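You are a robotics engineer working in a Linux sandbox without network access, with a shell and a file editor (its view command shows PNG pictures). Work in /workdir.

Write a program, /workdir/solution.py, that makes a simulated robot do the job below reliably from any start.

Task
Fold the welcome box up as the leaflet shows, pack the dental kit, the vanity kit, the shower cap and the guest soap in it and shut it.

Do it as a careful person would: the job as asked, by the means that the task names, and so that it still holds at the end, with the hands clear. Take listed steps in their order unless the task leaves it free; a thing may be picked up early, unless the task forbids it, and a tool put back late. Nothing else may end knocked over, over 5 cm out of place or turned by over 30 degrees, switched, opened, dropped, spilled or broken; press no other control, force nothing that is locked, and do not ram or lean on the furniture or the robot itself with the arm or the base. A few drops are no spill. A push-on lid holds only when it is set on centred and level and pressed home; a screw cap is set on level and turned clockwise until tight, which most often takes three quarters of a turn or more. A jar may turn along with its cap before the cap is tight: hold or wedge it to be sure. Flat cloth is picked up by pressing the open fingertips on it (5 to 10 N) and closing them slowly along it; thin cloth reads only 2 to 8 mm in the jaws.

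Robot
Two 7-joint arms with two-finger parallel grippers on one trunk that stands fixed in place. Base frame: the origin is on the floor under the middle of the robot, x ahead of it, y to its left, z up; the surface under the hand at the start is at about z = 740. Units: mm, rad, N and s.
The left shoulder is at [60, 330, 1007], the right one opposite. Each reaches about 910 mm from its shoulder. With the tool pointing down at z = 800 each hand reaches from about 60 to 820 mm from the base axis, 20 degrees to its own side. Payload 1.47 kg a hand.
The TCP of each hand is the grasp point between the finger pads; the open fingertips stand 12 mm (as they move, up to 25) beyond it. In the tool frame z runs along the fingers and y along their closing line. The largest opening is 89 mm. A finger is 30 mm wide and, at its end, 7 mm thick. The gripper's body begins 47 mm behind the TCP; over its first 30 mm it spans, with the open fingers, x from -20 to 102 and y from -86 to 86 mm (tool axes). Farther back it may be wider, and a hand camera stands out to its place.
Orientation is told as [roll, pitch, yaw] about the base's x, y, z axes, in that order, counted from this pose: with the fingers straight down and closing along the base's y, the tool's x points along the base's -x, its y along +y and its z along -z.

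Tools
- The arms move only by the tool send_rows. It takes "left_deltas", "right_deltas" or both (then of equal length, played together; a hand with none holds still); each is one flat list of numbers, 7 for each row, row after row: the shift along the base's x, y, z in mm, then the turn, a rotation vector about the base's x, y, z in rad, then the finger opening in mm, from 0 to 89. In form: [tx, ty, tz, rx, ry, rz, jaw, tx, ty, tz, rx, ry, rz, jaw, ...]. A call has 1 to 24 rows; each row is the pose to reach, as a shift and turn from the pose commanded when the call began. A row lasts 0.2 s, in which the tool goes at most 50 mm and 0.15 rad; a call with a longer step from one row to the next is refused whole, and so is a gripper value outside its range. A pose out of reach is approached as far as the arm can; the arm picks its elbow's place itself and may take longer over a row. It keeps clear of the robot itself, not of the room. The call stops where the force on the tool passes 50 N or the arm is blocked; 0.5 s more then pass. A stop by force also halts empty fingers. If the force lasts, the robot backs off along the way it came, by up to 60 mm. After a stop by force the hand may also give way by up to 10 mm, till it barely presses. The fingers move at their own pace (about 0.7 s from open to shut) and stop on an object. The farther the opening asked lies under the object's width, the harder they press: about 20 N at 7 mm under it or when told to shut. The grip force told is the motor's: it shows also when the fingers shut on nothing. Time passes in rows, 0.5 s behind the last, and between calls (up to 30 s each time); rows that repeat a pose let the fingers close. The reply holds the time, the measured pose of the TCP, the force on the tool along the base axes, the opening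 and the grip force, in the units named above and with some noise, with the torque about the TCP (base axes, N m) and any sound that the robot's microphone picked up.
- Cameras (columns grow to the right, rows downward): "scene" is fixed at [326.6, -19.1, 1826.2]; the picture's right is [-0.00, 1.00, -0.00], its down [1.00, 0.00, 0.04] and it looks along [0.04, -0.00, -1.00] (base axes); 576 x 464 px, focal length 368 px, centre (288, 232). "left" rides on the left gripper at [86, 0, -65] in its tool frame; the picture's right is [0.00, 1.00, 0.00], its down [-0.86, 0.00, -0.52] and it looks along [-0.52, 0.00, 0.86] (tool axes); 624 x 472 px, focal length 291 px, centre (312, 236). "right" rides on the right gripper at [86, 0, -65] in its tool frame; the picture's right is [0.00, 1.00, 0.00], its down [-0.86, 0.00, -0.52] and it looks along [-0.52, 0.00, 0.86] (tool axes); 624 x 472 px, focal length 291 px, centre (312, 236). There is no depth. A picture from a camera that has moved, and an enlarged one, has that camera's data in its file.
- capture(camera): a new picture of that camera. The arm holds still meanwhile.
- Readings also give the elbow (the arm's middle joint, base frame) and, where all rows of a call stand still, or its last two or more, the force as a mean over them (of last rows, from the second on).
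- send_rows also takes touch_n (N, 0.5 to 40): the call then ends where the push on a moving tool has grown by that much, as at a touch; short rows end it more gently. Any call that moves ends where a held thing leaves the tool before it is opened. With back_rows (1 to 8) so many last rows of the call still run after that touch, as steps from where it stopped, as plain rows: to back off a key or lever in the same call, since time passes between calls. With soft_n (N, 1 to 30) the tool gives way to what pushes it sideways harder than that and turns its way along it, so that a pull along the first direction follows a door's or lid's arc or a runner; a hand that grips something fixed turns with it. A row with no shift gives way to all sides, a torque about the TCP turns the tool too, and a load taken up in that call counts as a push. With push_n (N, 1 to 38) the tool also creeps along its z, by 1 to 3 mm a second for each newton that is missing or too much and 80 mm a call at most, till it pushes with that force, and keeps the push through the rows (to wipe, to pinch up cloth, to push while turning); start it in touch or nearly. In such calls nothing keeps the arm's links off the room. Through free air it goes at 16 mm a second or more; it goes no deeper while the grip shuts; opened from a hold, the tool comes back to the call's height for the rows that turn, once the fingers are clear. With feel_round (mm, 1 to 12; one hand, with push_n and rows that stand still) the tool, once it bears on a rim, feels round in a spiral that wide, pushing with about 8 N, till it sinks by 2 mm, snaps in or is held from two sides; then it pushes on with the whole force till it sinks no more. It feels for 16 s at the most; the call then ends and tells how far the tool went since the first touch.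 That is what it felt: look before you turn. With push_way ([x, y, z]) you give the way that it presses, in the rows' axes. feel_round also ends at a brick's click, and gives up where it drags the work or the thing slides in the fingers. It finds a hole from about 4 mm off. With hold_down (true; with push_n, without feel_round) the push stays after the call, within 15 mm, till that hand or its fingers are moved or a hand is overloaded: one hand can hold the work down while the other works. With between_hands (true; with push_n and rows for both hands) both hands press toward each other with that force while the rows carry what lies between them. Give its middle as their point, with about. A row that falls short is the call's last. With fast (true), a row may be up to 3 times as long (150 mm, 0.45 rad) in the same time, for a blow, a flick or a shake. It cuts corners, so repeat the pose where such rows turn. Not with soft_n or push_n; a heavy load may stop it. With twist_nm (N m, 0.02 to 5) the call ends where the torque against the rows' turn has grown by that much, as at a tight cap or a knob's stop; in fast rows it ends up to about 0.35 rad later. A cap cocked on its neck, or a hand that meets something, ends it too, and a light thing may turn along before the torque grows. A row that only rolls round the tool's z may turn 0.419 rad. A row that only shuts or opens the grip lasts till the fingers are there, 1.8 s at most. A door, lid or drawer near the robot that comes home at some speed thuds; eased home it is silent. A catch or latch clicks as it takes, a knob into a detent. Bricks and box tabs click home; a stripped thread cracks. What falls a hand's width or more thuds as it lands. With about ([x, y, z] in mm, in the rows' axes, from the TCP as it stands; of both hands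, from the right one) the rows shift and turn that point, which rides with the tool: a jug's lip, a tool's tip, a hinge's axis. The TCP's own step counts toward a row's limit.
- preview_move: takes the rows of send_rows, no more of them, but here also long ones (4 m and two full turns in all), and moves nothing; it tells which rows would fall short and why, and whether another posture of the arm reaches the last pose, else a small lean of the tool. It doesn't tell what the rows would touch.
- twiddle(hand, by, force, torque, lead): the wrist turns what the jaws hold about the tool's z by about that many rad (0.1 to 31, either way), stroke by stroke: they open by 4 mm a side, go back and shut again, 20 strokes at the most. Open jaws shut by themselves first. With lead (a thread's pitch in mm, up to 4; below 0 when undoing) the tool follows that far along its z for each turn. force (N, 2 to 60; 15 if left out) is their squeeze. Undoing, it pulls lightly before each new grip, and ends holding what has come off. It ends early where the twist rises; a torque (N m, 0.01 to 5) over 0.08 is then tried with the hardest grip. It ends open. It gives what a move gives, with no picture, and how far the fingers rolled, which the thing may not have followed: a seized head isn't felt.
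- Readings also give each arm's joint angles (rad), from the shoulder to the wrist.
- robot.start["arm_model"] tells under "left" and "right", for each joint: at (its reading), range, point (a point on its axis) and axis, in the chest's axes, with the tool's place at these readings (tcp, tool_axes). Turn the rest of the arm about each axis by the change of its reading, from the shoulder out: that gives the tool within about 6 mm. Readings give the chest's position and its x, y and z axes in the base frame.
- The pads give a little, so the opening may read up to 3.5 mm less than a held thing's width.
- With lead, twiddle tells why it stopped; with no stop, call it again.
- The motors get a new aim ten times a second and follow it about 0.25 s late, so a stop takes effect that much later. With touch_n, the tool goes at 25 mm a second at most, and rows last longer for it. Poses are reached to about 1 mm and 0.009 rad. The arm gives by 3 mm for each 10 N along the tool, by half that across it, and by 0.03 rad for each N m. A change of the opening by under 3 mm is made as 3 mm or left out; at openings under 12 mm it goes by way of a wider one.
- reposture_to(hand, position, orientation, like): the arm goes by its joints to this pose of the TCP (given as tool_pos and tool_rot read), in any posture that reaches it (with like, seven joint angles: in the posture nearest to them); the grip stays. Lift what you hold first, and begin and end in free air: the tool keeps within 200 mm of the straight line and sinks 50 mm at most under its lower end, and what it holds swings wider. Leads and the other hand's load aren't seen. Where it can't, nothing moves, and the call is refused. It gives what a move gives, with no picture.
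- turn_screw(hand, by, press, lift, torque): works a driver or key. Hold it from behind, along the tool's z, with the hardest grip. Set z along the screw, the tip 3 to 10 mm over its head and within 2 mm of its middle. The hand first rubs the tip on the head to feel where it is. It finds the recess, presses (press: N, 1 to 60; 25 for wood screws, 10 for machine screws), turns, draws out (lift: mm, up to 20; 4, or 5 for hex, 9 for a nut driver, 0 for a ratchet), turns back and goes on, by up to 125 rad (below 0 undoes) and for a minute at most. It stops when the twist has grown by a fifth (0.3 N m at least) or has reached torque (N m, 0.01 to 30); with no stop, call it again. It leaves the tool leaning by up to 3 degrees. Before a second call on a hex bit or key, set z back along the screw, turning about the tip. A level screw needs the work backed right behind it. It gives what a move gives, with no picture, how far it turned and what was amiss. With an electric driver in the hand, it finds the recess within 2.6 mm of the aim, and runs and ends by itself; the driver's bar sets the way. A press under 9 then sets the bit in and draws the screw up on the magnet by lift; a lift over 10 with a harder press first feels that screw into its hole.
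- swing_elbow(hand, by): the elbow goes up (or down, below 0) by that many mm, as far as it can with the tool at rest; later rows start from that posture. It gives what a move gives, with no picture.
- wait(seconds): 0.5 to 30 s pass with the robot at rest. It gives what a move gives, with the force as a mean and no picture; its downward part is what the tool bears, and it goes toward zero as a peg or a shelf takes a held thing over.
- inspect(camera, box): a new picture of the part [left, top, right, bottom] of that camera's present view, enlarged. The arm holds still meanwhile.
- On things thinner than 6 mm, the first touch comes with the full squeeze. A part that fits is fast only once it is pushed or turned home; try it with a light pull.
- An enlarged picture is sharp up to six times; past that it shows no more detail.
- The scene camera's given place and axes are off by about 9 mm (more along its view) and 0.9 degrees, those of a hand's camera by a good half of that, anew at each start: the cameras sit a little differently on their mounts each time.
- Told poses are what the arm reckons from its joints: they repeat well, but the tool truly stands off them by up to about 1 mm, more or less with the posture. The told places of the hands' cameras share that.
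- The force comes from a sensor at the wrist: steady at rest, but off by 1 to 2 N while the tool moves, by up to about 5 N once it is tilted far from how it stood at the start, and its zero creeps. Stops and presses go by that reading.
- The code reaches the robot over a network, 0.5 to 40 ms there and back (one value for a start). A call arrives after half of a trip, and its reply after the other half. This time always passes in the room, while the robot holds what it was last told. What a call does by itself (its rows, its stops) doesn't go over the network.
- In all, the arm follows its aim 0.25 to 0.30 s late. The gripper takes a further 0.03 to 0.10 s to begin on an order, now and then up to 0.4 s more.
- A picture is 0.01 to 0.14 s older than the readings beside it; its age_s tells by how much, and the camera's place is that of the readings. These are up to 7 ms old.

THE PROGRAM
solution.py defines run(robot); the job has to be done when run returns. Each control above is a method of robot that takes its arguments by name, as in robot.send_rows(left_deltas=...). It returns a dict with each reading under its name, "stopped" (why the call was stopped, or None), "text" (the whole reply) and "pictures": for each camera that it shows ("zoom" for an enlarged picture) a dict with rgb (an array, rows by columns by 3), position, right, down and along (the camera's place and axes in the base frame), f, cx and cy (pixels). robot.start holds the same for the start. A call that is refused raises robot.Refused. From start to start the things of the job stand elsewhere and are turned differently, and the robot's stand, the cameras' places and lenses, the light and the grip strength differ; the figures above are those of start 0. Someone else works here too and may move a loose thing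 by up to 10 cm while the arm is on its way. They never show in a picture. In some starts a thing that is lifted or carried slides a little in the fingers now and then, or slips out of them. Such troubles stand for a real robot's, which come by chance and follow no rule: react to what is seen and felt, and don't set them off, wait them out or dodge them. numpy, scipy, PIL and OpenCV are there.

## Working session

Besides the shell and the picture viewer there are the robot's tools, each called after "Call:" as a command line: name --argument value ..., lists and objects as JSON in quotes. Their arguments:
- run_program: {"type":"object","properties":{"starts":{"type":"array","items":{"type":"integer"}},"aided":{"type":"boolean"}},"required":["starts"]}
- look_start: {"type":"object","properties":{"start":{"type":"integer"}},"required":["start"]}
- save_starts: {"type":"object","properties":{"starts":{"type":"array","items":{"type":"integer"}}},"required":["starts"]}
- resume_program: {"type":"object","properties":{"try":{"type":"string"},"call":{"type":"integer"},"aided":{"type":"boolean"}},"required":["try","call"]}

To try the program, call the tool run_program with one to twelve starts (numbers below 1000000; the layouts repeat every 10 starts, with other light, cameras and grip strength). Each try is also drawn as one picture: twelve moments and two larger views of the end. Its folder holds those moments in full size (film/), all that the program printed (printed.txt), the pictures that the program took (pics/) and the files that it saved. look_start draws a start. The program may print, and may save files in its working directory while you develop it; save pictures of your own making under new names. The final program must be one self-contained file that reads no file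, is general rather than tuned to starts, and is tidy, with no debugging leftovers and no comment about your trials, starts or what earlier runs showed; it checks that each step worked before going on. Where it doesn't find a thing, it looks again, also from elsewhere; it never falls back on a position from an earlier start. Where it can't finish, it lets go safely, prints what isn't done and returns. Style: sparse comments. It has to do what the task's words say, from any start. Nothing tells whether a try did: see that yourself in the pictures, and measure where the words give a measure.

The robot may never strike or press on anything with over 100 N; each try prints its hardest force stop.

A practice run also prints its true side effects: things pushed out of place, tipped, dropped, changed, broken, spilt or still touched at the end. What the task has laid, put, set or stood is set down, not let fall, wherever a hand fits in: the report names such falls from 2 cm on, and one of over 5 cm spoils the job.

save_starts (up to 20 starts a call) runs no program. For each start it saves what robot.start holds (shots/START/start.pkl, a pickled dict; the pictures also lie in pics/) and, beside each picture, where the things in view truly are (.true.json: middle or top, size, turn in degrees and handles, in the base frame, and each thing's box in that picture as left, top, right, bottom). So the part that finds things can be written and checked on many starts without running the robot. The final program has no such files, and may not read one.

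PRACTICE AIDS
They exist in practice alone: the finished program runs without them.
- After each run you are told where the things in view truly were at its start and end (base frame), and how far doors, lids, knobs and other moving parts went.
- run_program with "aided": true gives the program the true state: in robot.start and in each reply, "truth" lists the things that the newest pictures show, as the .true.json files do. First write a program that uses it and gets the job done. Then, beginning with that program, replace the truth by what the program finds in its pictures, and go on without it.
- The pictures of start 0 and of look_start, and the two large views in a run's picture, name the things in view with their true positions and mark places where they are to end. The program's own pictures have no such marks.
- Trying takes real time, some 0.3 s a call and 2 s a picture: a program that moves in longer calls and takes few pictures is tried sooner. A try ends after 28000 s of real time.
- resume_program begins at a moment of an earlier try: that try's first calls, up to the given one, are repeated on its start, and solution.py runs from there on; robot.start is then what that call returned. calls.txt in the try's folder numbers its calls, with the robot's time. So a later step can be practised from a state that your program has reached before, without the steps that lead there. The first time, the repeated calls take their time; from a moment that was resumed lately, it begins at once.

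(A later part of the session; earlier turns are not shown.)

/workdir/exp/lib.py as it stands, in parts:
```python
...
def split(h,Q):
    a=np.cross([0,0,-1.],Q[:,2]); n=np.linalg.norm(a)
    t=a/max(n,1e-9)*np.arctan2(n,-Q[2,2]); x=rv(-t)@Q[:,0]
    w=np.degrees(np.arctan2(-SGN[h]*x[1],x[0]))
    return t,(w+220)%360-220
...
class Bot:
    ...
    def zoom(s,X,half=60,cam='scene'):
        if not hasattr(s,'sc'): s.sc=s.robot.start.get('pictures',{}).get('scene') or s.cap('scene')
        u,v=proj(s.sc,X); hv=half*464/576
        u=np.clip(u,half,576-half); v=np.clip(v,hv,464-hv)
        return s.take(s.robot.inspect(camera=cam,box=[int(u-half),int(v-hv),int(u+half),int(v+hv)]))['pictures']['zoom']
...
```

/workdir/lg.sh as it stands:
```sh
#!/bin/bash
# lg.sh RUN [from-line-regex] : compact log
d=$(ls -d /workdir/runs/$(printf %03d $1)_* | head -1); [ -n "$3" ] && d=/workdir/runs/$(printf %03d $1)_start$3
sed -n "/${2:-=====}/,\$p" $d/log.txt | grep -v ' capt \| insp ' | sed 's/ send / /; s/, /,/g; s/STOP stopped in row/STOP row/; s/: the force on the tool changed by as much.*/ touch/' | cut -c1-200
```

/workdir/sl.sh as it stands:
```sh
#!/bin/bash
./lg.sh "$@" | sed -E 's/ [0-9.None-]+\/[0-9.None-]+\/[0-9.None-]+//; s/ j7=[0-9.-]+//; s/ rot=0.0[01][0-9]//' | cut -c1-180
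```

Call:
run_program --starts '[120,121,122,123,124,125,126,127,128,129]'

```text
start 120: the program ran to its end; ended at 546 s after 341 calls; force stops 0; side effects: none; picture: runs/087_start120/film.png
truly, at the start (base frame, mm): welcome box middle [432.0, -39.0, 741.0], turned -81.0 degrees; dental kit middle [541.0, -299.0, 749.0], turned 64.0 degrees; welcome box inside top [433.0, -39.0, 742.0], turned -81.0 degrees; vanity kit middle [386.0, -393.0, 749.0], turned -180.0 degrees; shower cap middle [618.0, 246.0, 749.0], turned 68.0 degrees; guest soap middle [347.0, 252.0, 749.0], turned 49.0 degrees; welcome box left back ear middle [508.0, 95.0, 741.0], turned to 0.0 degrees (shut 90.0, open 0.0); welcome box right side middle [450.0, -160.0, 741.0], turned to 0.0 degrees (shut 90.0, open 0.0); welcome box left lid wing middle [604.0, 100.0, 741.0], turned to 0.0 degrees (shut 90.0, open 0.0); welcome box left side middle [414.0, 82.0, 741.0], turned to 0.0 degrees (shut 90.0, open 0.0); welcome box right front ear middle [354.0, -174.0, 741.0], turned to -0.0 degrees (shut 90.0, open 0.0); welcome box right back ear middle [544.0, -146.0, 741.0], turned to 0.0 degrees (shut 90.0, open 0.0); welcome box back wall middle [526.0, -25.0, 741.0], turned to -0.0 degrees (shut 90.0, open 0.0); welcome box front wall middle [337.0, -53.0, 741.0], turned to -0.0 degrees (shut 90.0, open 0.0); welcome box left front ear middle [318.0, 67.0, 741.0], turned to -0.0 degrees (shut 90.0, open 0.0); welcome box lid middle [617.0, -11.0, 741.0], turned to -0.0 degrees (shut 90.0, open 0.0)
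truly, at the end (base frame, mm): welcome box middle [435.0, 1.0, 741.0], turned -90.0 degrees; welcome box right lid wing middle [438.0, -91.0, 773.0], turned to 92.9 degrees (shut 90.0, open 0.0); welcome box left lid wing middle [437.0, 92.0, 773.0], turned to 94.5 degrees (shut 90.0, open 0.0); welcome box right side middle [435.0, -96.0, 767.0], turned to 89.3 degrees (shut 90.0, open 0.0); welcome box left side middle [435.0, 96.0, 767.0], turned to 91.4 degrees (shut 90.0, open 0.0); welcome box right back ear middle [503.0, -68.0, 767.0], turned to 89.5 degrees (shut 90.0, open 0.0); welcome box lid middle [441.0, 1.0, 793.0], turned to 92.7 degrees (shut 90.0, open 0.0); welcome box back wall middle [506.0, 1.0, 767.0], turned to 87.7 degrees (shut 90.0, open 0.0); welcome box wall top middle [367.0, 0.0, 793.0], turned to 90.7 degrees (shut 90.0, open 0.0); welcome box lid flap middle [374.0, 0.0, 770.0], turned to 87.2 degrees (shut 90.0, open 0.0); welcome box inner wall middle [370.0, 0.0, 767.0], turned to 88.5 degrees (shut 90.0, open 0.0); welcome box front wall middle [365.0, 0.0, 767.0], turned to 89.5 degrees (shut 90.0, open 0.0)
truly, parts that move: welcome box left back ear turns from 90 (shut) to 0 (open) degrees: 0 at the start, -10.1 to 158.6 on the way, 89.6 at the end; welcome box right side turns from 90 (shut) to 0 (open) degrees: 0 at the start, 0 to 143.2 on the way, 89.3 at the end; welcome box left lid wing turns from 90 (shut) to 0 (open) degrees: 0 at the start, 0 to 152.7 on the way, 94.5 at the end; welcome box left side turns from 90 (shut) to 0 (open) degrees: 0 at the start, 0 to 142.6 on the way, 91.4 at the end; welcome box right front ear turns from 90 (shut) to 0 (open) degrees: -0 at the start, -11.3 to 159 on the way, 89.6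 at the end; welcome box right back ear turns from 90 (shut) to 0 (open) degrees: 0 at the start, -11.3 to 159.7 on the way, 89.5 at the end; welcome box back wall turns from 90 (shut) to 0 (open) degrees: -0 at the start, -2.7 to 90.5 on the way, 87.7 at the end; welcome box front wall turns from 90 (shut) to 0 (open) degrees: -0 at the start, -0 to 90.6 on the way, 89.5 at the end
The box is folded, packed and shut.

start 121: the program ran to its end; ended at 561 s after 345 calls; force stops 0; side effects: none; picture: runs/087_start121/film.png
truly, at the start (base frame, mm): welcome box middle [532.0, -36.0, 741.0], turned -99.0 degrees; dental kit middle [653.0, -293.0, 749.0], turned -50.0 degrees; welcome box inside top [533.0, -37.0, 742.0], turned -99.0 degrees; vanity kit middle [532.0, -319.0, 749.0], turned 63.0 degrees; shower cap middle [671.0, 208.0, 749.0], turned -153.0 degrees; guest soap middle [515.0, 182.0, 749.0], turned 1.0 degrees; welcome box left front ear middle [455.0, 99.0, 741.0], turned to -0.0 degrees (shut 90.0, open 0.0); welcome box left side middle [551.0, 84.0, 741.0], turned to 0.0 degrees (shut 90.0, open 0.0); welcome box wall top middle [410.0, -18.0, 741.0], turned to -0.0 degrees (shut 90.0, open 0.0); welcome box front wall middle [438.0, -22.0, 741.0], turned to -0.0 degrees (shut 90.0, open 0.0); welcome box inner wall middle [382.0, -13.0, 741.0], turned to -0.0 degrees (shut 90.0, open 0.0); welcome box right front ear middle [418.0, -142.0, 741.0], turned to -0.0 degrees (shut 90.0, open 0.0); welcome box right side middle [514.0, -157.0, 741.0], turned to 0.0 degrees (shut 90.0, open 0.0); welcome box left back ear middle [645.0, 69.0, 741.0], turned to 0.0 degrees (shut 90.0, open 0.0); welcome box right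 back ear middle [608.0, -171.0, 741.0], turned to 0.0 degrees (shut 90.0, open 0.0); welcome box back wall middle [627.0, -51.0, 741.0], turned to -0.0 degrees (shut 90.0, open 0.0)
truly, at the end (base frame, mm): welcome box middle [454.0, 1.0, 741.0], turned -88.0 degrees; welcome box left lid wing middle [454.0, 92.0, 772.0], turned to 94.1 degrees (shut 90.0, open 0.0); welcome box right lid wing middle [459.0, -90.0, 772.0], turned to 92.9 degrees (shut 90.0, open 0.0); welcome box left side middle [451.0, 97.0, 767.0], turned to 89.3 degrees (shut 90.0, open 0.0); welcome box right side middle [457.0, -95.0, 767.0], turned to 89.3 degrees (shut 90.0, open 0.0); welcome box lid middle [459.0, 1.0, 792.0], turned to 93.0 degrees (shut 90.0, open 0.0); welcome box back wall middle [524.0, 3.0, 767.0], turned to 87.7 degrees (shut 90.0, open 0.0); welcome box wall top middle [386.0, -1.0, 793.0], turned to 85.6 degrees (shut 90.0, open 0.0); welcome box lid flap middle [393.0, -1.0, 769.0], turned to 86.9 degrees (shut 90.0, open 0.0); welcome box inner wall middle [389.0, -1.0, 768.0], turned to 93.6 degrees (shut 90.0, open 0.0); welcome box front wall middle [384.0, -1.0, 767.0], turned to 89.5 degrees (shut 90.0, open 0.0)
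truly, parts that move: welcome box left front ear turns from 90 (shut) to 0 (open) degrees: -0 at the start, -6.6 to 158.1 on the way, 89.6 at the end; welcome box left side turns from 90 (shut) to 0 (open) degrees: 0 at the start, 0 to 140.8 on the way, 89.3 at the end; welcome box wall top turns from 90 (shut) to 0 (open) degrees: -0 at the start, -0 to 92.1 on the way, 85.6 at the end; welcome box front wall turns from 90 (shut) to 0 (open) degrees: -0 at the start, -0 to 90.6 on the way, 89.5 at the end; welcome box inner wall turns from 90 (shut) to 0 (open) degrees: -0 at the start, -0 to 105.2 on the way, 93.6 at the end; welcome box right front ear turns from 90 (shut) to 0 (open) degrees: -0 at the start, -4.7 to 160.2 on the way, 89.6 at the end; welcome box right side turns from 90 (shut) to 0 (open) degrees: 0 at the start, 0 to 139.9 on the way, 89.3 at the end; welcome box left back ear turns from 90 (shut) to 0 (open) degrees: 0 at the start, -6.6 to 159.6 on the way, 89.5 at the end
Trying to fold the back wall, wings and flap: a fold of the lid did not hold.
The box is folded, packed and shut.

start 122: the program ran to its end; ended at 560 s after 350 calls; force stops 0; side effects: none; picture: runs/087_start122/film.png
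truly, at the start (base frame, mm): welcome box middle [588.0, 59.0, 741.0], turned -149.0 degrees; dental kit middle [590.0, -317.0, 749.0], turned -55.0 degrees; welcome box inside top [588.0, 58.0, 742.0], turned -149.0 degrees; vanity kit middle [416.0, -156.0, 749.0], turned -4.0 degrees; shower cap middle [693.0, 366.0, 749.0], turned 111.0 degrees; guest soap middle [580.0, 298.0, 749.0], turned -32.0 degrees; welcome box right back ear middle [533.0, -85.0, 741.0], turned to 0.0 degrees (shut 90.0, open 0.0); welcome box inner wall middle [509.0, 189.0, 741.0], turned to -0.0 degrees (shut 90.0, open 0.0); welcome box wall top middle [523.0, 165.0, 741.0], turned to -0.0 degrees (shut 90.0, open 0.0); welcome box right lid wing middle [591.0, -163.0, 741.0], turned to 0.0 degrees (shut 90.0, open 0.0); welcome box right front ear middle [434.0, 79.0, 741.0], turned to -0.0 degrees (shut 90.0, open 0.0); welcome box front wall middle [538.0, 141.0, 741.0], turned to -0.0 degrees (shut 90.0, open 0.0); welcome box right side middle [484.0, -4.0, 741.0], turned to 0.0 degrees (shut 90.0, open 0.0); welcome box left front ear middle [642.0, 205.0, 741.0], turned to -0.0 degrees (shut 90.0, open 0.0); welcome box back wall middle [638.0, -23.0, 741.0], turned to -0.0 degrees (shut 90.0, open 0.0); welcome box lid middle [685.0, -101.0, 741.0], turned to 0.0 degrees (shut 90.0, open 0.0)
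truly, at the end (base frame, mm): welcome box middle [453.0, 2.0, 741.0], turned -86.0 degrees; welcome box left lid wing middle [448.0, 93.0, 773.0], turned to 94.1 degrees (shut 90.0, open 0.0); welcome box right lid wing middle [462.0, -89.0, 773.0], turned to 93.3 degrees (shut 90.0, open 0.0); welcome box left side middle [446.0, 98.0, 767.0], turned to 89.3 degrees (shut 90.0, open 0.0); welcome box right side middle [460.0, -94.0, 767.0], turned to 89.3 degrees (shut 90.0, open 0.0); welcome box lid middle [458.0, 2.0, 792.0], turned to 92.7 degrees (shut 90.0, open 0.0); welcome box back wall middle [523.0, 7.0, 767.0], turned to 87.7 degrees (shut 90.0, open 0.0); welcome box wall top middle [386.0, -3.0, 793.0], turned to 87.5 degrees (shut 90.0, open 0.0); welcome box lid flap middle [392.0, -2.0, 770.0], turned to 87.1 degrees (shut 90.0, open 0.0); welcome box inner wall middle [388.0, -3.0, 768.0], turned to 91.7 degrees (shut 90.0, open 0.0); welcome box front wall middle [383.0, -3.0, 767.0], turned to 89.5 degrees (shut 90.0, open 0.0)
truly, parts that move: welcome box right back ear turns from 90 (shut) to 0 (open) degrees: 0 at the start, -6.9 to 156.9 on the way, 89.5 at the end; welcome box inner wall turns from 90 (shut) to 0 (open) degrees: -0 at the start, -0 to 106.1 on the way, 91.7 at the end; welcome box wall top turns from 90 (shut) to 0 (open) degrees: -0 at the start, -0 to 98.7 on the way, 87.5 at the end; welcome box right lid wing turns from 90 (shut) to 0 (open) degrees: 0 at the start, -5.9 to 158 on the way, 93.3 at the end; welcome box right front ear turns from 90 (shut) to 0 (open) degrees: -0 at the start, -6.9 to 156.3 on the way, 89.6 at the end; welcome box front wall turns from 90 (shut) to 0 (open) degrees: -0 at the start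, -0 to 90.8 on the way, 89.5 at the end; welcome box right side turns from 90 (shut) to 0 (open) degrees: 0 at the start, 0 to 140.8 on the way, 89.3 at the end; welcome box left front ear turns from 90 (shut) to 0 (open) degrees: -0 at the start, -5.7 to 169.7 on the way, 89.6 at the end
The box is folded, packed and shut.

start 123: the program ran to its end; ended at 529 s after 323 calls; force stops 0; side effects: none; picture: runs/087_start123/film.png
truly, at the start (base frame, mm): welcome box middle [527.0, -48.0, 741.0], turned -83.0 degrees; dental kit middle [467.0, -350.0, 749.0], turned -90.0 degrees; welcome box inside top [528.0, -48.0, 742.0], turned -83.0 degrees; vanity kit middle [619.0, -374.0, 749.0], turned -93.0 degrees; shower cap middle [488.0, 225.0, 749.0], turned 31.0 degrees; guest soap middle [665.0, 168.0, 749.0], turned -113.0 degrees; welcome box right side middle [541.0, -169.0, 741.0], turned to 0.0 degrees (shut 90.0, open 0.0); welcome box right front ear middle [445.0, -180.0, 741.0], turned to -0.0 degrees (shut 90.0, open 0.0); welcome box left front ear middle [417.0, 62.0, 741.0], turned to -0.0 degrees (shut 90.0, open 0.0); welcome box left side middle [513.0, 73.0, 741.0], turned to 0.0 degrees (shut 90.0, open 0.0); welcome box right back ear middle [636.0, -158.0, 741.0], turned to 0.0 degrees (shut 90.0, open 0.0); welcome box left back ear middle [607.0, 84.0, 741.0], turned to 0.0 degrees (shut 90.0, open 0.0); welcome box front wall middle [432.0, -59.0, 741.0], turned to -0.0 degrees (shut 90.0, open 0.0); welcome box wall top middle [404.0, -62.0, 741.0], turned to -0.0 degrees (shut 90.0, open 0.0); welcome box inner wall middle [376.0, -66.0, 741.0], turned to -0.0 degrees (shut 90.0, open 0.0); welcome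 box right lid wing middle [730.0, -138.0, 741.0], turned to 0.0 degrees (shut 90.0, open 0.0)
truly, at the end (base frame, mm): welcome box middle [455.0, -2.0, 741.0], turned -89.0 degrees; welcome box right lid wing middle [458.0, -93.0, 772.0], turned to 94.2 degrees (shut 90.0, open 0.0); welcome box right side middle [456.0, -99.0, 767.0], turned to 89.3 degrees (shut 90.0, open 0.0); welcome box left lid wing middle [456.0, 89.0, 772.0], turned to 94.1 degrees (shut 90.0, open 0.0); welcome box left side middle [454.0, 93.0, 767.0], turned to 91.3 degrees (shut 90.0, open 0.0); welcome box right back ear middle [523.0, -70.0, 767.0], turned to 89.5 degrees (shut 90.0, open 0.0); welcome box lid middle [460.0, -2.0, 792.0], turned to 92.9 degrees (shut 90.0, open 0.0); welcome box wall top middle [387.0, -3.0, 793.0], turned to 87.9 degrees (shut 90.0, open 0.0); welcome box back wall middle [525.0, -1.0, 767.0], turned to 87.7 degrees (shut 90.0, open 0.0); welcome box lid flap middle [394.0, -3.0, 770.0], turned to 87.0 degrees (shut 90.0, open 0.0); welcome box inner wall middle [390.0, -3.0, 768.0], turned to 91.3 degrees (shut 90.0, open 0.0); welcome box front wall middle [385.0, -3.0, 767.0], turned to 89.5 degrees (shut 90.0, open 0.0)
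truly, parts that move: welcome box right side turns from 90 (shut) to 0 (open) degrees: 0 at the start, 0 to 140.2 on the way, 89.3 at the end; welcome box right front ear turns from 90 (shut) to 0 (open) degrees: -0 at the start, -5.4 to 160.7 on the way, 89.6 at the end; welcome box left front ear turns from 90 (shut) to 0 (open) degrees: -0 at the start, -8.7 to 157.8 on the way, 89.6 at the end; welcome box left side turns from 90 (shut) to 0 (open) degrees: 0 at the start, 0 to 141.9 on the way, 91.3 at the end; welcome box right back ear turns from 90 (shut) to 0 (open) degrees: 0 at the start, -5.4 to 160.2 on the way, 89.5 at the end; welcome box left back ear turns from 90 (shut) to 0 (open) degrees: 0 at the start, -8.6 to 158.7 on the way, 89.6 at the end; welcome box front wall turns from 90 (shut) to 0 (open) degrees: -0 at the start, -0 to 90.6 on the way, 89.5 at the end; welcome box wall top turns from 90 (shut) to 0 (open) degrees: -0 at the start, -0 to 98.3 on the way, 87.9 at the end
The box is folded, packed and shut.

start 124: the program ran to its end; ended at 601 s after 370 calls; force stops 0; side effects: none; picture: runs/087_start124/film.png
truly, at the start (base frame, mm): welcome box middle [511.0, -1.0, 741.0], turned -123.0 degrees; dental kit middle [603.0, -432.0, 749.0], turned 5.0 degrees; welcome box inside top [512.0, -2.0, 742.0], turned -123.0 degrees; vanity kit middle [442.0, -257.0, 749.0], turned -66.0 degrees; shower cap middle [447.0, 244.0, 749.0], turned -160.0 degrees; guest soap middle [655.0, 248.0, 749.0], turned -12.0 degrees; welcome box left front ear middle [498.0, 153.0, 741.0], turned to -0.0 degrees (shut 90.0, open 0.0); welcome box left side middle [578.0, 101.0, 741.0], turned to 0.0 degrees (shut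 90.0, open 0.0); welcome box right back ear middle [524.0, -155.0, 741.0], turned to 0.0 degrees (shut 90.0, open 0.0); welcome box left back ear middle [658.0, 48.0, 741.0], turned to 0.0 degrees (shut 90.0, open 0.0); welcome box front wall middle [431.0, 51.0, 741.0], turned to -0.0 degrees (shut 90.0, open 0.0); welcome box right side middle [444.0, -103.0, 741.0], turned to 0.0 degrees (shut 90.0, open 0.0); welcome box wall top middle [408.0, 67.0, 741.0], turned to -0.0 degrees (shut 90.0, open 0.0); welcome box inner wall middle [384.0, 82.0, 741.0], turned to -0.0 degrees (shut 90.0, open 0.0); welcome box right lid wing middle [609.0, -200.0, 741.0], turned to 0.0 degrees (shut 90.0, open 0.0); welcome box right front ear middle [364.0, -50.0, 741.0], turned to -0.0 degrees (shut 90.0, open 0.0)
truly, at the end (base frame, mm): welcome box middle [434.0, 0.0, 741.0], turned -90.0 degrees; welcome box right lid wing middle [436.0, -92.0, 772.0], turned to 93.4 degrees (shut 90.0, open 0.0); welcome box right side middle [433.0, -97.0, 767.0], turned to 89.4 degrees (shut 90.0, open 0.0); welcome box left lid wing middle [437.0, 91.0, 772.0], turned to 94.4 degrees (shut 90.0, open 0.0); welcome box left side middle [434.0, 95.0, 767.0], turned to 90.9 degrees (shut 90.0, open 0.0); welcome box lid middle [439.0, 0.0, 792.0], turned to 93.3 degrees (shut 90.0, open 0.0); welcome box back wall middle [504.0, -1.0, 767.0], turned to 87.7 degrees (shut 90.0, open 0.0); welcome box wall top middle [366.0, 0.0, 793.0], turned to 90.0 degrees (shut 90.0, open 0.0); welcome box lid flap middle [373.0, 0.0, 768.0], turned to 86.6 degrees (shut 90.0, open 0.0); welcome box inner wall middle [369.0, 0.0, 767.0], turned to 89.2 degrees (shut 90.0, open 0.0); welcome box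 front wall middle [364.0, 0.0, 767.0], turned to 89.5 degrees (shut 90.0, open 0.0)
truly, parts that move: welcome box left front ear turns from 90 (shut) to 0 (open) degrees: -0 at the start, -11.9 to 158.9 on the way, 89.6 at the end; welcome box left side turns from 90 (shut) to 0 (open) degrees: 0 at the start, 0 to 143.5 on the way, 90.9 at the end; welcome box right back ear turns from 90 (shut) to 0 (open) degrees: 0 at the start, -12.7 to 161 on the way, 89.5 at the end; welcome box left back ear turns from 90 (shut) to 0 (open) degrees: 0 at the start, -11.9 to 159.8 on the way, 89.5 at the end; welcome box front wall turns from 90 (shut) to 0 (open) degrees: -0 at the start, -0 to 90.6 on the way, 89.5 at the end; welcome box right side turns from 90 (shut) to 0 (open) degrees: 0 at the start, 0 to 143.9 on the way, 89.4 at the end; welcome box wall top turns from 90 (shut) to 0 (open) degrees: -0 at the start, -0 to 103.3 on the way, 90 at the end; welcome box inner wall turns from 90 (shut) to 0 (open) degrees: -0 at the start, -0 to 104.2 on the way, 89.2 at the end
The box is folded, packed and shut.

start 125: the program ran to its end; ended at 624 s after 367 calls; force stops 0; side effects: none; picture: runs/087_start125/film.png
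truly, at the start (base frame, mm): welcome box middle [653.0, 84.0, 741.0], turned 71.0 degrees; dental kit middle [479.0, -176.0, 749.0], turned -160.0 degrees; welcome box inside top [652.0, 85.0, 742.0], turned 71.0 degrees; vanity kit middle [625.0, -197.0, 749.0], turned -35.0 degrees; shower cap middle [620.0, 326.0, 749.0], turned 107.0 degrees; guest soap middle [487.0, 339.0, 749.0], turned -20.0 degrees; welcome box right lid wing middle [508.0, 252.0, 741.0], turned to 0.0 degrees (shut 90.0, open 0.0); welcome box lid flap middle [392.0, 172.0, 741.0], turned to 0.0 degrees (shut 90.0, open 0.0); welcome box lid middle [475.0, 144.0, 741.0], turned to 0.0 degrees (shut 90.0, open 0.0); welcome box right back ear middle [602.0, 230.0, 741.0], turned to 0.0 degrees (shut 90.0, open 0.0); welcome box back wall middle [563.0, 115.0, 741.0], turned to -0.0 degrees (shut 90.0, open 0.0); welcome box left lid wing middle [436.0, 39.0, 741.0], turned to 0.0 degrees (shut 90.0, open 0.0); welcome box right side middle [692.0, 200.0, 741.0], turned to 0.0 degrees (shut 90.0, open 0.0); welcome box left back ear middle [524.0, -1.0, 741.0], turned to 0.0 degrees (shut 90.0, open 0.0); welcome box left side middle [614.0, -31.0, 741.0], turned to 0.0 degrees (shut 90.0, open 0.0); welcome box right front ear middle [784.0, 169.0, 741.0], turned to -0.0 degrees (shut 90.0, open 0.0)
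truly, at the end (base frame, mm): welcome box right lid wing middle [460.0, -91.0, 772.0], turned to 93.0 degrees (shut 90.0, open 0.0); welcome box right side middle [458.0, -96.0, 767.0], turned to 89.3 degrees (shut 90.0, open 0.0); welcome box left lid wing middle [451.0, 91.0, 772.0], turned to 94.6 degrees (shut 90.0, open 0.0); welcome box left side middle [448.0, 96.0, 767.0], turned to 91.4 degrees (shut 90.0, open 0.0); welcome box lid middle [459.0, 1.0, 792.0], turned to 92.9 degrees (shut 90.0, open 0.0); welcome box back wall middle [524.0, 4.0, 767.0], turned to 87.7 degrees (shut 90.0, open 0.0); welcome box wall top middle [386.0, -3.0, 793.0], turned to 90.3 degrees (shut 90.0, open 0.0); welcome box lid flap middle [392.0, -3.0, 770.0], turned to 87.0 degrees (shut 90.0, open 0.0); welcome box inner wall middle [389.0, -3.0, 767.0], turned to 88.9 degrees (shut 90.0, open 0.0); welcome box front wall middle [383.0, -3.0, 767.0], turned to 89.5 degrees (shut 90.0, open 0.0)
truly, parts that move: welcome box right lid wing turns from 90 (shut) to 0 (open) degrees: 0 at the start, -5.3 to 157.5 on the way, 93 at the end; welcome box lid flap turns from 90 (shut) to 0 (open) degrees: 0 at the start, 0 to 107.6 on the way, 87 at the end; welcome box lid turns from 90 (shut) to 0 (open) degrees: 0 at the start, -1.1 to 92.9 on the way, 92.9 at the end; welcome box right back ear turns from 90 (shut) to 0 (open) degrees: 0 at the start, -8.4 to 156.5 on the way, 89.5 at the end; welcome box back wall turns from 90 (shut) to 0 (open) degrees: -0 at the start, -2.7 to 90.5 on the way, 87.7 at the end; welcome box left lid wing turns from 90 (shut) to 0 (open) degrees: 0 at the start, 0 to 152.5 on the way, 94.6 at the end; welcome box right side turns from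 90 (shut) to 0 (open) degrees: 0 at the start, 0 to 141.8 on the way, 89.3 at the end; welcome box left back ear turns from 90 (shut) to 0 (open) degrees: 0 at the start, -6.4 to 158.3 on the way, 89.6 at the end
The box is folded, packed and shut.

start 126: the program ran to its end; ended at 551 s after 336 calls; force stops 0; side effects: none; picture: runs/087_start126/film.png
truly, at the start (base frame, mm): welcome box middle [551.0, -107.0, 741.0], turned -103.0 degrees; dental kit middle [571.0, -400.0, 749.0], turned -74.0 degrees; welcome box inside top [552.0, -108.0, 742.0], turned -103.0 degrees; vanity kit middle [697.0, -367.0, 749.0], turned 63.0 degrees; shower cap middle [611.0, 118.0, 749.0], turned -25.0 degrees; guest soap middle [524.0, 218.0, 749.0], turned 151.0 degrees; welcome box right front ear middle [430.0, -205.0, 741.0], turned to -0.0 degrees (shut 90.0, open 0.0); welcome box left front ear middle [484.0, 33.0, 741.0], turned to -0.0 degrees (shut 90.0, open 0.0); welcome box right side middle [524.0, -226.0, 741.0], turned to 0.0 degrees (shut 90.0, open 0.0); welcome box inner wall middle [403.0, -74.0, 741.0], turned to -0.0 degrees (shut 90.0, open 0.0); welcome box wall top middle [430.0, -80.0, 741.0], turned to -0.0 degrees (shut 90.0, open 0.0); welcome box front wall middle [458.0, -86.0, 741.0], turned to -0.0 degrees (shut 90.0, open 0.0); welcome box left side middle [579.0, 12.0, 741.0], turned to 0.0 degrees (shut 90.0, open 0.0); welcome box right back ear middle [617.0, -247.0, 741.0], turned to 0.0 degrees (shut 90.0, open 0.0); welcome box back wall middle [645.0, -129.0, 741.0], turned to -0.0 degrees (shut 90.0, open 0.0); welcome box left back ear middle [671.0, -10.0, 741.0], turned to 0.0 degrees (shut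 90.0, open 0.0)
truly, at the end (base frame, mm): welcome box middle [453.0, -1.0, 741.0], turned -90.0 degrees; welcome box inside top [454.0, -1.0, 742.0], turned -90.0 degrees; welcome box right lid wing middle [455.0, -92.0, 772.0], turned to 93.5 degrees (shut 90.0, open 0.0); welcome box right side middle [452.0, -97.0, 767.0], turned to 89.4 degrees (shut 90.0, open 0.0); welcome box left lid wing middle [456.0, 90.0, 772.0], turned to 94.0 degrees (shut 90.0, open 0.0); welcome box left side middle [454.0, 94.0, 767.0], turned to 91.4 degrees (shut 90.0, open 0.0); welcome box lid middle [459.0, -1.0, 792.0], turned to 93.4 degrees (shut 90.0, open 0.0); welcome box back wall middle [524.0, -1.0, 767.0], turned to 87.8 degrees (shut 90.0, open 0.0); welcome box wall top middle [386.0, -1.0, 793.0], turned to 89.2 degrees (shut 90.0, open 0.0); welcome box lid flap middle [392.0, -1.0, 768.0], turned to 86.4 degrees (shut 90.0, open 0.0); welcome box inner wall middle [388.0, -1.0, 767.0], turned to 90.0 degrees (shut 90.0, open 0.0); welcome box front wall middle [383.0, -1.0, 767.0], turned to 89.5 degrees (shut 90.0, open 0.0)
truly, parts that move: welcome box right front ear turns from 90 (shut) to 0 (open) degrees: -0 at the start, -7.5 to 160.2 on the way, 89.6 at the end; welcome box left front ear turns from 90 (shut) to 0 (open) degrees: -0 at the start, -7.9 to 159.1 on the way, 89.6 at the end; welcome box right side turns from 90 (shut) to 0 (open) degrees: 0 at the start, 0 to 141.3 on the way, 89.4 at the end; welcome box inner wall turns from 90 (shut) to 0 (open) degrees: -0 at the start, -0 to 105.5 on the way, 90 at the end; welcome box wall top turns from 90 (shut) to 0 (open) degrees: -0 at the start, -0 to 99.8 on the way, 89.2 at the end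; welcome box front wall turns from 90 (shut) to 0 (open) degrees: -0 at the start, -0 to 90.6 on the way, 89.5 at the end; welcome box left side turns from 90 (shut) to 0 (open) degrees: 0 at the start, 0 to 141.5 on the way, 91.4 at the end; welcome box right back ear turns from 90 (shut) to 0 (open) degrees: 0 at the start, -7.5 to 160.1 on the way, 89.5 at the end
The box is folded, packed and shut.

start 127: the program ran to its end; ended at 520 s after 319 calls; force stops 0; side effects: none; picture: runs/087_start127/film.png
truly, at the start (base frame, mm): welcome box middle [519.0, -65.0, 741.0], turned -74.0 degrees; dental kit middle [482.0, -303.0, 749.0], turned -175.0 degrees; welcome box inside top [520.0, -65.0, 742.0], turned -74.0 degrees; vanity kit middle [671.0, -302.0, 749.0], turned 21.0 degrees; shower cap middle [512.0, 167.0, 749.0], turned 72.0 degrees; guest soap middle [423.0, 315.0, 749.0], turned 120.0 degrees; welcome box right front ear middle [460.0, -209.0, 741.0], turned to -0.0 degrees (shut 90.0, open 0.0); welcome box left side middle [485.0, 52.0, 741.0], turned to 0.0 degrees (shut 90.0, open 0.0); welcome box left front ear middle [393.0, 25.0, 741.0], turned to -0.0 degrees (shut 90.0, open 0.0); welcome box inner wall middle [373.0, -107.0, 741.0], turned to -0.0 degrees (shut 90.0, open 0.0); welcome box wall top middle [400.0, -99.0, 741.0], turned to -0.0 degrees (shut 90.0, open 0.0); welcome box front wall middle [427.0, -91.0, 741.0], turned to -0.0 degrees (shut 90.0, open 0.0); welcome box left back ear middle [577.0, 78.0, 741.0], turned to 0.0 degrees (shut 90.0, open 0.0); welcome box right side middle [553.0, -182.0, 741.0], turned to 0.0 degrees (shut 90.0, open 0.0); welcome box left lid wing middle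 [672.0, 96.0, 741.0], turned to 0.0 degrees (shut 90.0, open 0.0); welcome box right back ear middle [644.0, -156.0, 741.0], turned to 0.0 degrees (shut 90.0, open 0.0)
truly, at the end (base frame, mm): welcome box middle [452.0, 3.0, 741.0], turned -88.0 degrees; welcome box left lid wing middle [451.0, 94.0, 772.0], turned to 94.1 degrees (shut 90.0, open 0.0); welcome box left side middle [448.0, 98.0, 767.0], turned to 90.9 degrees (shut 90.0, open 0.0); welcome box right lid wing middle [459.0, -88.0, 772.0], turned to 94.1 degrees (shut 90.0, open 0.0); welcome box right side middle [456.0, -93.0, 767.0], turned to 89.4 degrees (shut 90.0, open 0.0); welcome box lid middle [458.0, 3.0, 792.0], turned to 93.4 degrees (shut 90.0, open 0.0); welcome box back wall middle [523.0, 6.0, 767.0], turned to 87.8 degrees (shut 90.0, open 0.0); welcome box wall top middle [385.0, 0.0, 793.0], turned to 90.3 degrees (shut 90.0, open 0.0); welcome box lid flap middle [391.0, 0.0, 768.0], turned to 86.5 degrees (shut 90.0, open 0.0); welcome box inner wall middle [388.0, 0.0, 767.0], turned to 88.9 degrees (shut 90.0, open 0.0); welcome box front wall middle [383.0, 0.0, 767.0], turned to 89.5 degrees (shut 90.0, open 0.0)
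truly, parts that move: welcome box right front ear turns from 90 (shut) to 0 (open) degrees: -0 at the start, -7.5 to 159.2 on the way, 89.6 at the end; welcome box left side turns from 90 (shut) to 0 (open) degrees: 0 at the start, 0 to 141.9 on the way, 90.9 at the end; welcome box left front ear turns from 90 (shut) to 0 (open) degrees: -0 at the start, -8.7 to 159.2 on the way, 89.6 at the end; welcome box inner wall turns from 90 (shut) to 0 (open) degrees: -0 at the start, -0 to 106 on the way, 88.9 at the end; welcome box wall top turns from 90 (shut) to 0 (open) degrees: -0 at the start, -0 to 103.1 on the way, 90.3 at the end; welcome box front wall turns from 90 (shut) to 0 (open) degrees: -0 at the start, -0 to 90.6 on the way, 89.5 at the end; welcome box left back ear turns from 90 (shut) to 0 (open) degrees: 0 at the start, -8.7 to 159.5 on the way, 89.5 at the end; welcome box right side turns from 90 (shut) to 0 (open) degrees: 0 at the start, 0 to 141.3 on the way, 89.4 at the end
The box is folded, packed and shut.

start 128: the program ran to its end; ended at 551 s after 330 calls; force stops 0; side effects: none; picture: runs/087_start128/film.png
truly, at the start (base frame, mm): welcome box middle [559.0, 16.0, 741.0], turned -61.0 degrees; dental kit middle [500.0, -188.0, 751.0], turned -123.0 degrees; welcome box inside top [560.0, 17.0, 742.0], turned -61.0 degrees; vanity kit middle [747.0, -276.0, 749.0], turned -32.0 degrees; shower cap middle [613.0, 306.0, 749.0], turned 28.0 degrees; guest soap middle [540.0, 389.0, 749.0], turned -73.0 degrees; welcome box left side middle [499.0, 123.0, 741.0], turned to -0.0 degrees (shut 90.0, open 0.0); welcome box left front ear middle [415.0, 76.0, 741.0], turned to -0.0 degrees (shut 90.0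, open 0.0); welcome box left back ear middle [583.0, 169.0, 741.0], turned to 0.0 degrees (shut 90.0, open 0.0); welcome box front wall middle [476.0, -30.0, 741.0], turned to -0.0 degrees (shut 90.0, open 0.0); welcome box wall top middle [451.0, -44.0, 741.0], turned to 0.0 degrees (shut 90.0, open 0.0); welcome box inner wall middle [426.0, -58.0, 741.0], turned to 0.0 degrees (shut 90.0, open 0.0); welcome box back wall middle [643.0, 63.0, 741.0], turned to -0.0 degrees (shut 90.0, open 0.0); welcome box left lid wing middle [671.0, 208.0, 741.0], turned to 0.0 degrees (shut 90.0, open 0.0); welcome box right front ear middle [534.0, -137.0, 741.0], turned to -0.0 degrees (shut 90.0, open 0.0); welcome box lid middle [723.0, 108.0, 741.0], turned to -0.0 degrees (shut 90.0, open 0.0)
truly, at the end (base frame, mm): welcome box inside top [455.0, 0.0, 742.0], turned -90.0 degrees; welcome box left lid wing middle [456.0, 91.0, 772.0], turned to 94.0 degrees (shut 90.0, open 0.0); welcome box right lid wing middle [456.0, -91.0, 772.0], turned to 93.0 degrees (shut 90.0, open 0.0); welcome box left side middle [453.0, 96.0, 767.0], turned to 91.4 degrees (shut 90.0, open 0.0); welcome box right side middle [454.0, -96.0, 767.0], turned to 89.3 degrees (shut 90.0, open 0.0); welcome box lid middle [459.0, 0.0, 792.0], turned to 93.0 degrees (shut 90.0, open 0.0); welcome box back wall middle [524.0, 0.0, 767.0], turned to 87.7 degrees (shut 90.0, open 0.0); welcome box wall top middle [386.0, 0.0, 793.0], turned to 89.1 degrees (shut 90.0, open 0.0); welcome box lid flap middle [392.0, 0.0, 769.0], turned to 86.9 degrees (shut 90.0, open 0.0); welcome box inner wall middle [389.0, 0.0, 767.0], turned to 90.1 degrees (shut 90.0, open 0.0); welcome box front wall middle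 [384.0, 0.0, 767.0], turned to 89.5 degrees (shut 90.0, open 0.0)
truly, parts that move: welcome box left side turns from 90 (shut) to 0 (open) degrees: -0 at the start, -0 to 141.1 on the way, 91.4 at the end; welcome box left front ear turns from 90 (shut) to 0 (open) degrees: -0 at the start, -7.1 to 159.9 on the way, 89.6 at the end; welcome box left back ear turns from 90 (shut) to 0 (open) degrees: 0 at the start, -7.1 to 158.4 on the way, 89.6 at the end; welcome box front wall turns from 90 (shut) to 0 (open) degrees: -0 at the start, -0 to 90.6 on the way, 89.5 at the end; welcome box wall top turns from 90 (shut) to 0 (open) degrees: 0 at the start, -0.1 to 99.8 on the way, 89.1 at the end; welcome box inner wall turns from 90 (shut) to 0 (open) degrees: 0 at the start, 0 to 106.4 on the way, 90.1 at the end; welcome box back wall turns from 90 (shut) to 0 (open) degrees: -0 at the start, -2.7 to 90.5 on the way, 87.7 at the end; welcome box left lid wing turns from 90 (shut) to 0 (open) degrees: 0 at the start, 0 to 152.1 on the way, 94 at the end
The box is folded, packed and shut.

start 129: the program ran to its end; ended at 526 s after 316 calls; force stops 1, the hardest at 50 N; side effects: none; picture: runs/087_start129/film.png
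truly, at the start (base frame, mm): welcome box middle [545.0, 40.0, 741.0], turned -109.0 degrees; dental kit middle [618.0, -251.0, 749.0], turned 20.0 degrees; welcome box inside top [546.0, 39.0, 742.0], turned -109.0 degrees; vanity kit middle [433.0, -168.0, 749.0], turned -75.0 degrees; shower cap middle [459.0, 390.0, 749.0], turned -52.0 degrees; guest soap middle [541.0, 343.0, 749.0], turned -100.0 degrees; welcome box right side middle [506.0, -76.0, 741.0], turned to 0.0 degrees (shut 90.0, open 0.0); welcome box right front ear middle [414.0, -45.0, 741.0], turned to -0.0 degrees (shut 90.0, open 0.0); welcome box right back ear middle [596.0, -106.0, 741.0], turned to 0.0 degrees (shut 90.0, open 0.0); welcome box left front ear middle [492.0, 186.0, 741.0], turned to -0.0 degrees (shut 90.0, open 0.0); welcome box inner wall middle [401.0, 88.0, 741.0], turned to -0.0 degrees (shut 90.0, open 0.0); welcome box front wall middle [454.0, 70.0, 741.0], turned to -0.0 degrees (shut 90.0, open 0.0); welcome box wall top middle [427.0, 79.0, 741.0], turned to -0.0 degrees (shut 90.0, open 0.0); welcome box back wall middle [635.0, 9.0, 741.0], turned to -0.0 degrees (shut 90.0, open 0.0); welcome box right lid wing middle [690.0, -128.0, 741.0], turned to 0.0 degrees (shut 90.0, open 0.0); welcome box left side middle [584.0, 155.0, 741.0], turned to 0.0 degrees (shut 90.0, open 0.0)
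truly, at the end (base frame, mm): welcome box left lid wing middle [451.0, 93.0, 773.0], turned to 94.0 degrees (shut 90.0, open 0.0); welcome box right lid wing middle [460.0, -90.0, 773.0], turned to 92.7 degrees (shut 90.0, open 0.0); welcome box right side middle [458.0, -95.0, 767.0], turned to 89.3 degrees (shut 90.0, open 0.0); welcome box left side middle [449.0, 97.0, 767.0], turned to 91.3 degrees (shut 90.0, open 0.0); welcome box lid middle [459.0, 2.0, 793.0], turned to 92.7 degrees (shut 90.0, open 0.0); welcome box back wall middle [524.0, 5.0, 767.0], turned to 87.7 degrees (shut 90.0, open 0.0); welcome box wall top middle [386.0, -2.0, 793.0], turned to 89.1 degrees (shut 90.0, open 0.0); welcome box lid flap middle [392.0, -2.0, 770.0], turned to 87.2 degrees (shut 90.0, open 0.0); welcome box inner wall middle [389.0, -2.0, 767.0], turned to 90.1 degrees (shut 90.0, open 0.0); welcome box front wall middle [384.0, -2.0, 767.0], turned to 89.5 degrees (shut 90.0, open 0.0)
truly, parts that move: welcome box right side turns from 90 (shut) to 0 (open) degrees: 0 at the start, 0 to 140.7 on the way, 89.3 at the end; welcome box right front ear turns from 90 (shut) to 0 (open) degrees: -0 at the start, -6.3 to 159.1 on the way, 89.6 at the end; welcome box right back ear turns from 90 (shut) to 0 (open) degrees: 0 at the start, -6.2 to 159.6 on the way, 89.5 at the end; welcome box left front ear turns from 90 (shut) to 0 (open) degrees: -0 at the start, -5.5 to 159.4 on the way, 89.6 at the end; welcome box inner wall turns from 90 (shut) to 0 (open) degrees: -0 at the start, -0 to 106.6 on the way, 90.1 at the end; welcome box front wall turns from 90 (shut) to 0 (open) degrees: -0 at the start, -0 to 90.6 on the way, 89.5 at the end; welcome box wall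 top turns from 90 (shut) to 0 (open) degrees: -0 at the start, -0 to 99.7 on the way, 89.1 at the end; welcome box back wall turns from 90 (shut) to 0 (open) degrees: -0 at the start, -2.8 to 90.5 on the way, 87.7 at the end
Trying to fold the front wall: a move ended early (stopped in row 2 (right hand): the force on the tool passed its limit at 50 N (the readings are from after the stop); the commanded pose is now the measured one).
The box is folded, packed and shut.
```

```bash
cd /workdir && cat > endm.py <<'E'
import sys,glob
from PIL import Image,ImageDraw
ds=sorted(glob.glob(f'runs/{int(sys.argv[1]):03d}_*')); w,h=300,240; cols=5; rows=-(-len(ds)//cols)
W=Image.new('RGB',(cols*w,2*rows*h))
for i,d in enumerate(ds):
    z=sorted(glob.glob(d+'/pics/*zoom.png'))
    for k,f in enumerate((z[-3],z[-1])):
        im=Image.open(f).resize((w,h)); ImageDraw.Draw(im).text((3,3),d[9:]+' '+f.split('/')[-1][:3],fill='yellow'); W.paste(im,(i%cols*w,(i//cols*2+k)*h))
W.save('tmp/m.png')
E
python3 endm.py 87
```

```text
(no output)
```

View /workdir/tmp/m.png

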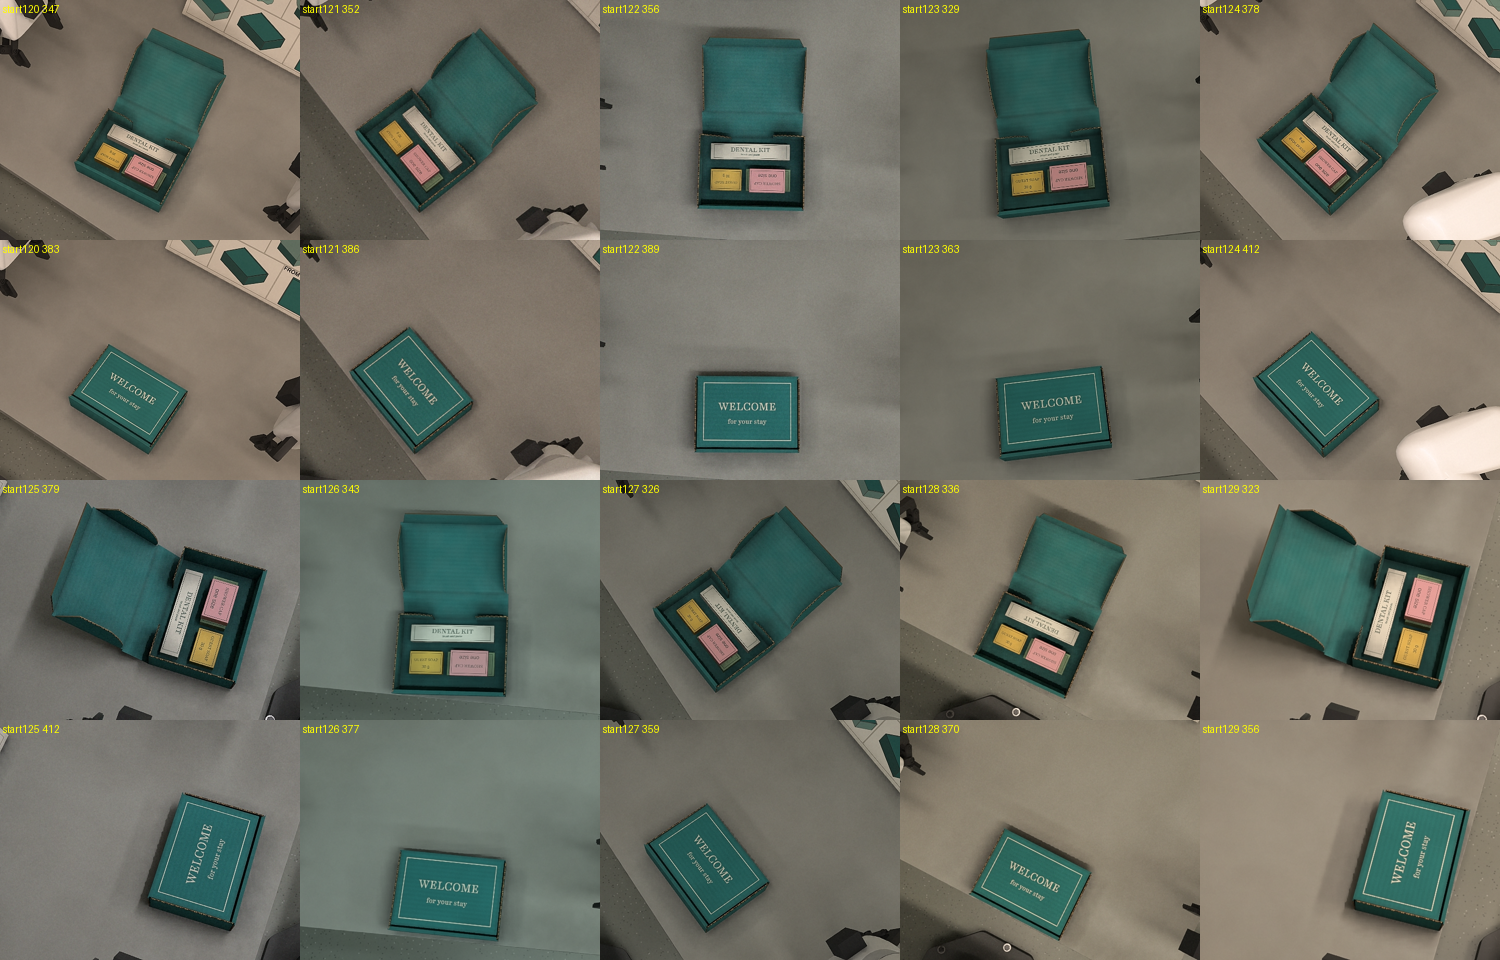

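```bash
cd /workdir && awk '{printf "%s:%s:%s ", $1,$2,substr($4,1,4)}' runs/087_start129/calls.txt | tr ' ' '\n' | sed -n '108,185p' | tr '\n' ' '; echo; echo;  awk '{printf "%s:%s:%s ", $1,$2,substr($4,1,4)}' runs/087_start121/calls.txt | tr ' ' '\n' | sed -n '205,250p' | tr '\n' ' '; echo; ./sl.sh 81 '===== 4' | sed -n '1,/===== 5/p' | cut -c1-140
```

```text
108:175.9:send 109:179.0:send 110:182.5:wait 111:184.5:send 112:187.5:send 113:188.4:send 114:189.2:send 115:192.4:send 116:195.4:send 117:196.6:send 118:198.3:send 119:198.3:insp 120:198.4:capt 121:201.6:send 122:204.5:send 123:208.0:wait 124:210.2:send 125:212.7:send 126:215.7:send 127:219.2:wait 128:221.1:send 129:223.3:send 130:224.1:send 131:225.7:send 132:228.1:send 133:228.1:insp 134:228.1:capt 135:228.2:capt 136:232.3:send 137:232.3:insp 138:232.3:capt 139:234.5:send 140:235.6:send 141:236.8:send 142:236.8:insp 143:236.8:capt 144:239.8:send 145:242.1:send 146:244.7:send 147:247.2:send 148:248.2:send 149:249.2:send 150:250.3:send 151:251.1:send 152:252.1:send 153:253.1:send 154:254.6:send 155:256.8:send 156:258.3:send 157:259.9:send 158:260.6:send 159:261.8:send 160:262.8:send 161:265.3:send 162:267.9:repo 163:269.1:send 164:270.1:send 165:273.6:send 166:273.6:insp 167:273.7:capt 168:273.7:capt 169:276.6:send 170:276.6:insp 171:276.6:capt 172:278.8:send 173:280.4:send 174:282.0:send 175:282.7:send 176:285.9:send 177:285.9:insp 178:285.9:capt 179:286.0:capt 180:289.5:send 181:289.5:insp 182:289.6:capt 183:291.2:send 184:292.6:send 185:293.9:send 

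205:328.0:insp 206:328.1:capt 207:329.6:send 208:331.7:send 209:333.1:send 210:335.1:send 211:339.8:send 212:341.2:send 213:344.4:send 214:347.1:send 215:348.3:send 216:349.0:send 217:350.2:send 218:352.4:send 219:353.4:send 220:357.4:send 221:358.5:send 222:363.9:send 223:367.6:send 224:369.0:send 225:370.9:send 226:373.6:send 227:380.2:wait 228:384.3:send 229:389.4:send 230:392.1:repo 231:392.1:insp 232:392.1:capt 233:392.1:capt 234:395.0:send 235:395.8:send 236:395.8:insp 237:395.9:capt 238:395.9:capt 239:400.2:send 240:400.3:capt 241:402.2:send 242:404.9:send 243:406.3:send 244:408.2:send 245:408.2:insp 246:408.3:capt 247:409.6:send 248:411.4:send 249:411.4:capt 250:412.8:send 
===== 4 fold the front wall call 181
182 294.9 hold_side/approach |l [459,103,830] F=[0.4,-1.2,0.3] w=43.6  BOX=[425.6,3.0,-91.5]
   OBS [427.0,3.2,-91.6] err [1.4,0.2,-0.1] 
185 296.5 fold_front/hold_side |l [450,97,775] F=[0.4,-1.2,0.4] w=29.5  BOX=[425.6,3.0,-91.5]
186 297.7 hold_side/grip |l [449,98,774] F=[0.4,-1.3,0.3] w=2.0 g=24.1 LS=91 BOX=[425.3,4.0,-91.6]
187 298.9 hold_side/bear_down |l [450,98,774] F=[-4.6,1.6,15.9] w=2.0 g=24.3  BOX=[426.3,3.0,-91.6]
   OBS [427.5,3.1,-91.9] err [1.1,0.1,-0.3] 
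190 302.2 fold_front/raise_front |r [214,-15,773] F=[1.0,-0.2,1.7] w=0.0 g=21.7  BOX=[426.8,3.0,-91.8]
191 304.6 fold_front/raise_front |r [233,-16,744] F=[-0.3,-1.0,1.2] w=0.0 g=22.2  BOX=[427.3,2.0,-91.6]
192 307.1 fold_front/raise_front |r [338,-20,843] F=[0.6,-0.7,1.5] w=0.0 g=22.0 fro=83 top=7 inn=6 BOX=[430.6,2.8,-91.0]
193 309.8 fold_front/raise_front |r [363,-20,811] F=[-0.4,-0.3,4.3] w=42.5 fro=91 top=72 inn=12 RS=87 RFE=102 LFE=94 BOX=[430.6,2.2,-91.0]
194 310.8 fold_front |r [365,-20,805] F=[-0.2,-0.2,3.7] w=37.6 top=92 inn=10 RS=91 RFE=97 BOX=[430.6,2.2,-91.0]
195 311.8 fold_front |r [366,-20,799] F=[1.0,-0.7,3.6] w=34.7 top=102 inn=14 RFE=94 BOX=[430.6,2.2,-91.0]
196 312.8 fold_front |r [368,-20,794] F=[2.2,-0.6,3.2] w=32.0 inn=28 LFE=92 BOX=[430.2,2.2,-91.2]
197 313.8 fold_front |r [366,-20,789] F=[1.7,-0.3,3.4] w=25.2 inn=46 RFE=92 BOX=[429.2,2.0,-91.7]
198 314.8 fold_front |r [367,-20,782] F=[1.3,-0.1,2.2] w=25.2 inn=52 BOX=[429.0,2.0,-91.7]
199 315.8 fold_front |r [367,-21,776] F=[2.4,0.0,3.1] w=21.6 inn=58 BOX=[428.8,2.0,-91.7]
200 317.4 fold_front/squeeze_front |r [363,-20,776] F=[1.8,-0.4,3.0] w=13.1 g=12.7 fro=89 top=81 inn=90 RS=89 RFE=90 LFE=90 BOX=[428.4,2.2,-
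201 319.6 fold_front/squeeze_front |r [361,-21,776] F=[-2.5,-0.2,0.8] w=6.5 g=11.7 top=75 inn=105 BOX=[429.4,2.0,-91.5]
202 321.1 squeeze_front/bear_down |r [362,-20,769] F=[-7.2,-3.0,18.2] w=6.5 g=12.0 top=88 inn=93 BOX=[429.4,2.0,-91.5] NOTE heard click,clic
203 322.3 fold_front |r [359,-22,770] F=[-0.1,0.4,0.4] w=24.8  BOX=[429.4,2.0,-91.5]
204 323.4 fold_front/lift |r [359,-22,840] F=[-0.3,-0.1,0.2] w=24.8  BOX=[429.4,2.0,-91.5]
205 324.6 fold_front/grip |l [450,98,768] F=[1.3,-1.2,4.2] w=30.4  BOX=[429.0,-2.0,-91.7]
206 325.6 fold_front/lift |l [448,98,841] F=[0.0,-0.9,0.1] w=30.1  BOX=[428.2,-2.0,-91.7]
207 329.4 fold_front/stand_back |r [457,-254,962] F=[0.6,0.8,-0.8] w=88.7 |l [458,254,962] F=[-0.2,-1.4,-0.4] w=88.4  BOX=[428.0,-2.0,-91.8]
208 332.7 repo unwind/swing_to
   OBS [429.6,-2.1,-91.8] err [1.6,-0.1,-0.0] fro=88/nan
===== 5 lock its tabs call 211
```

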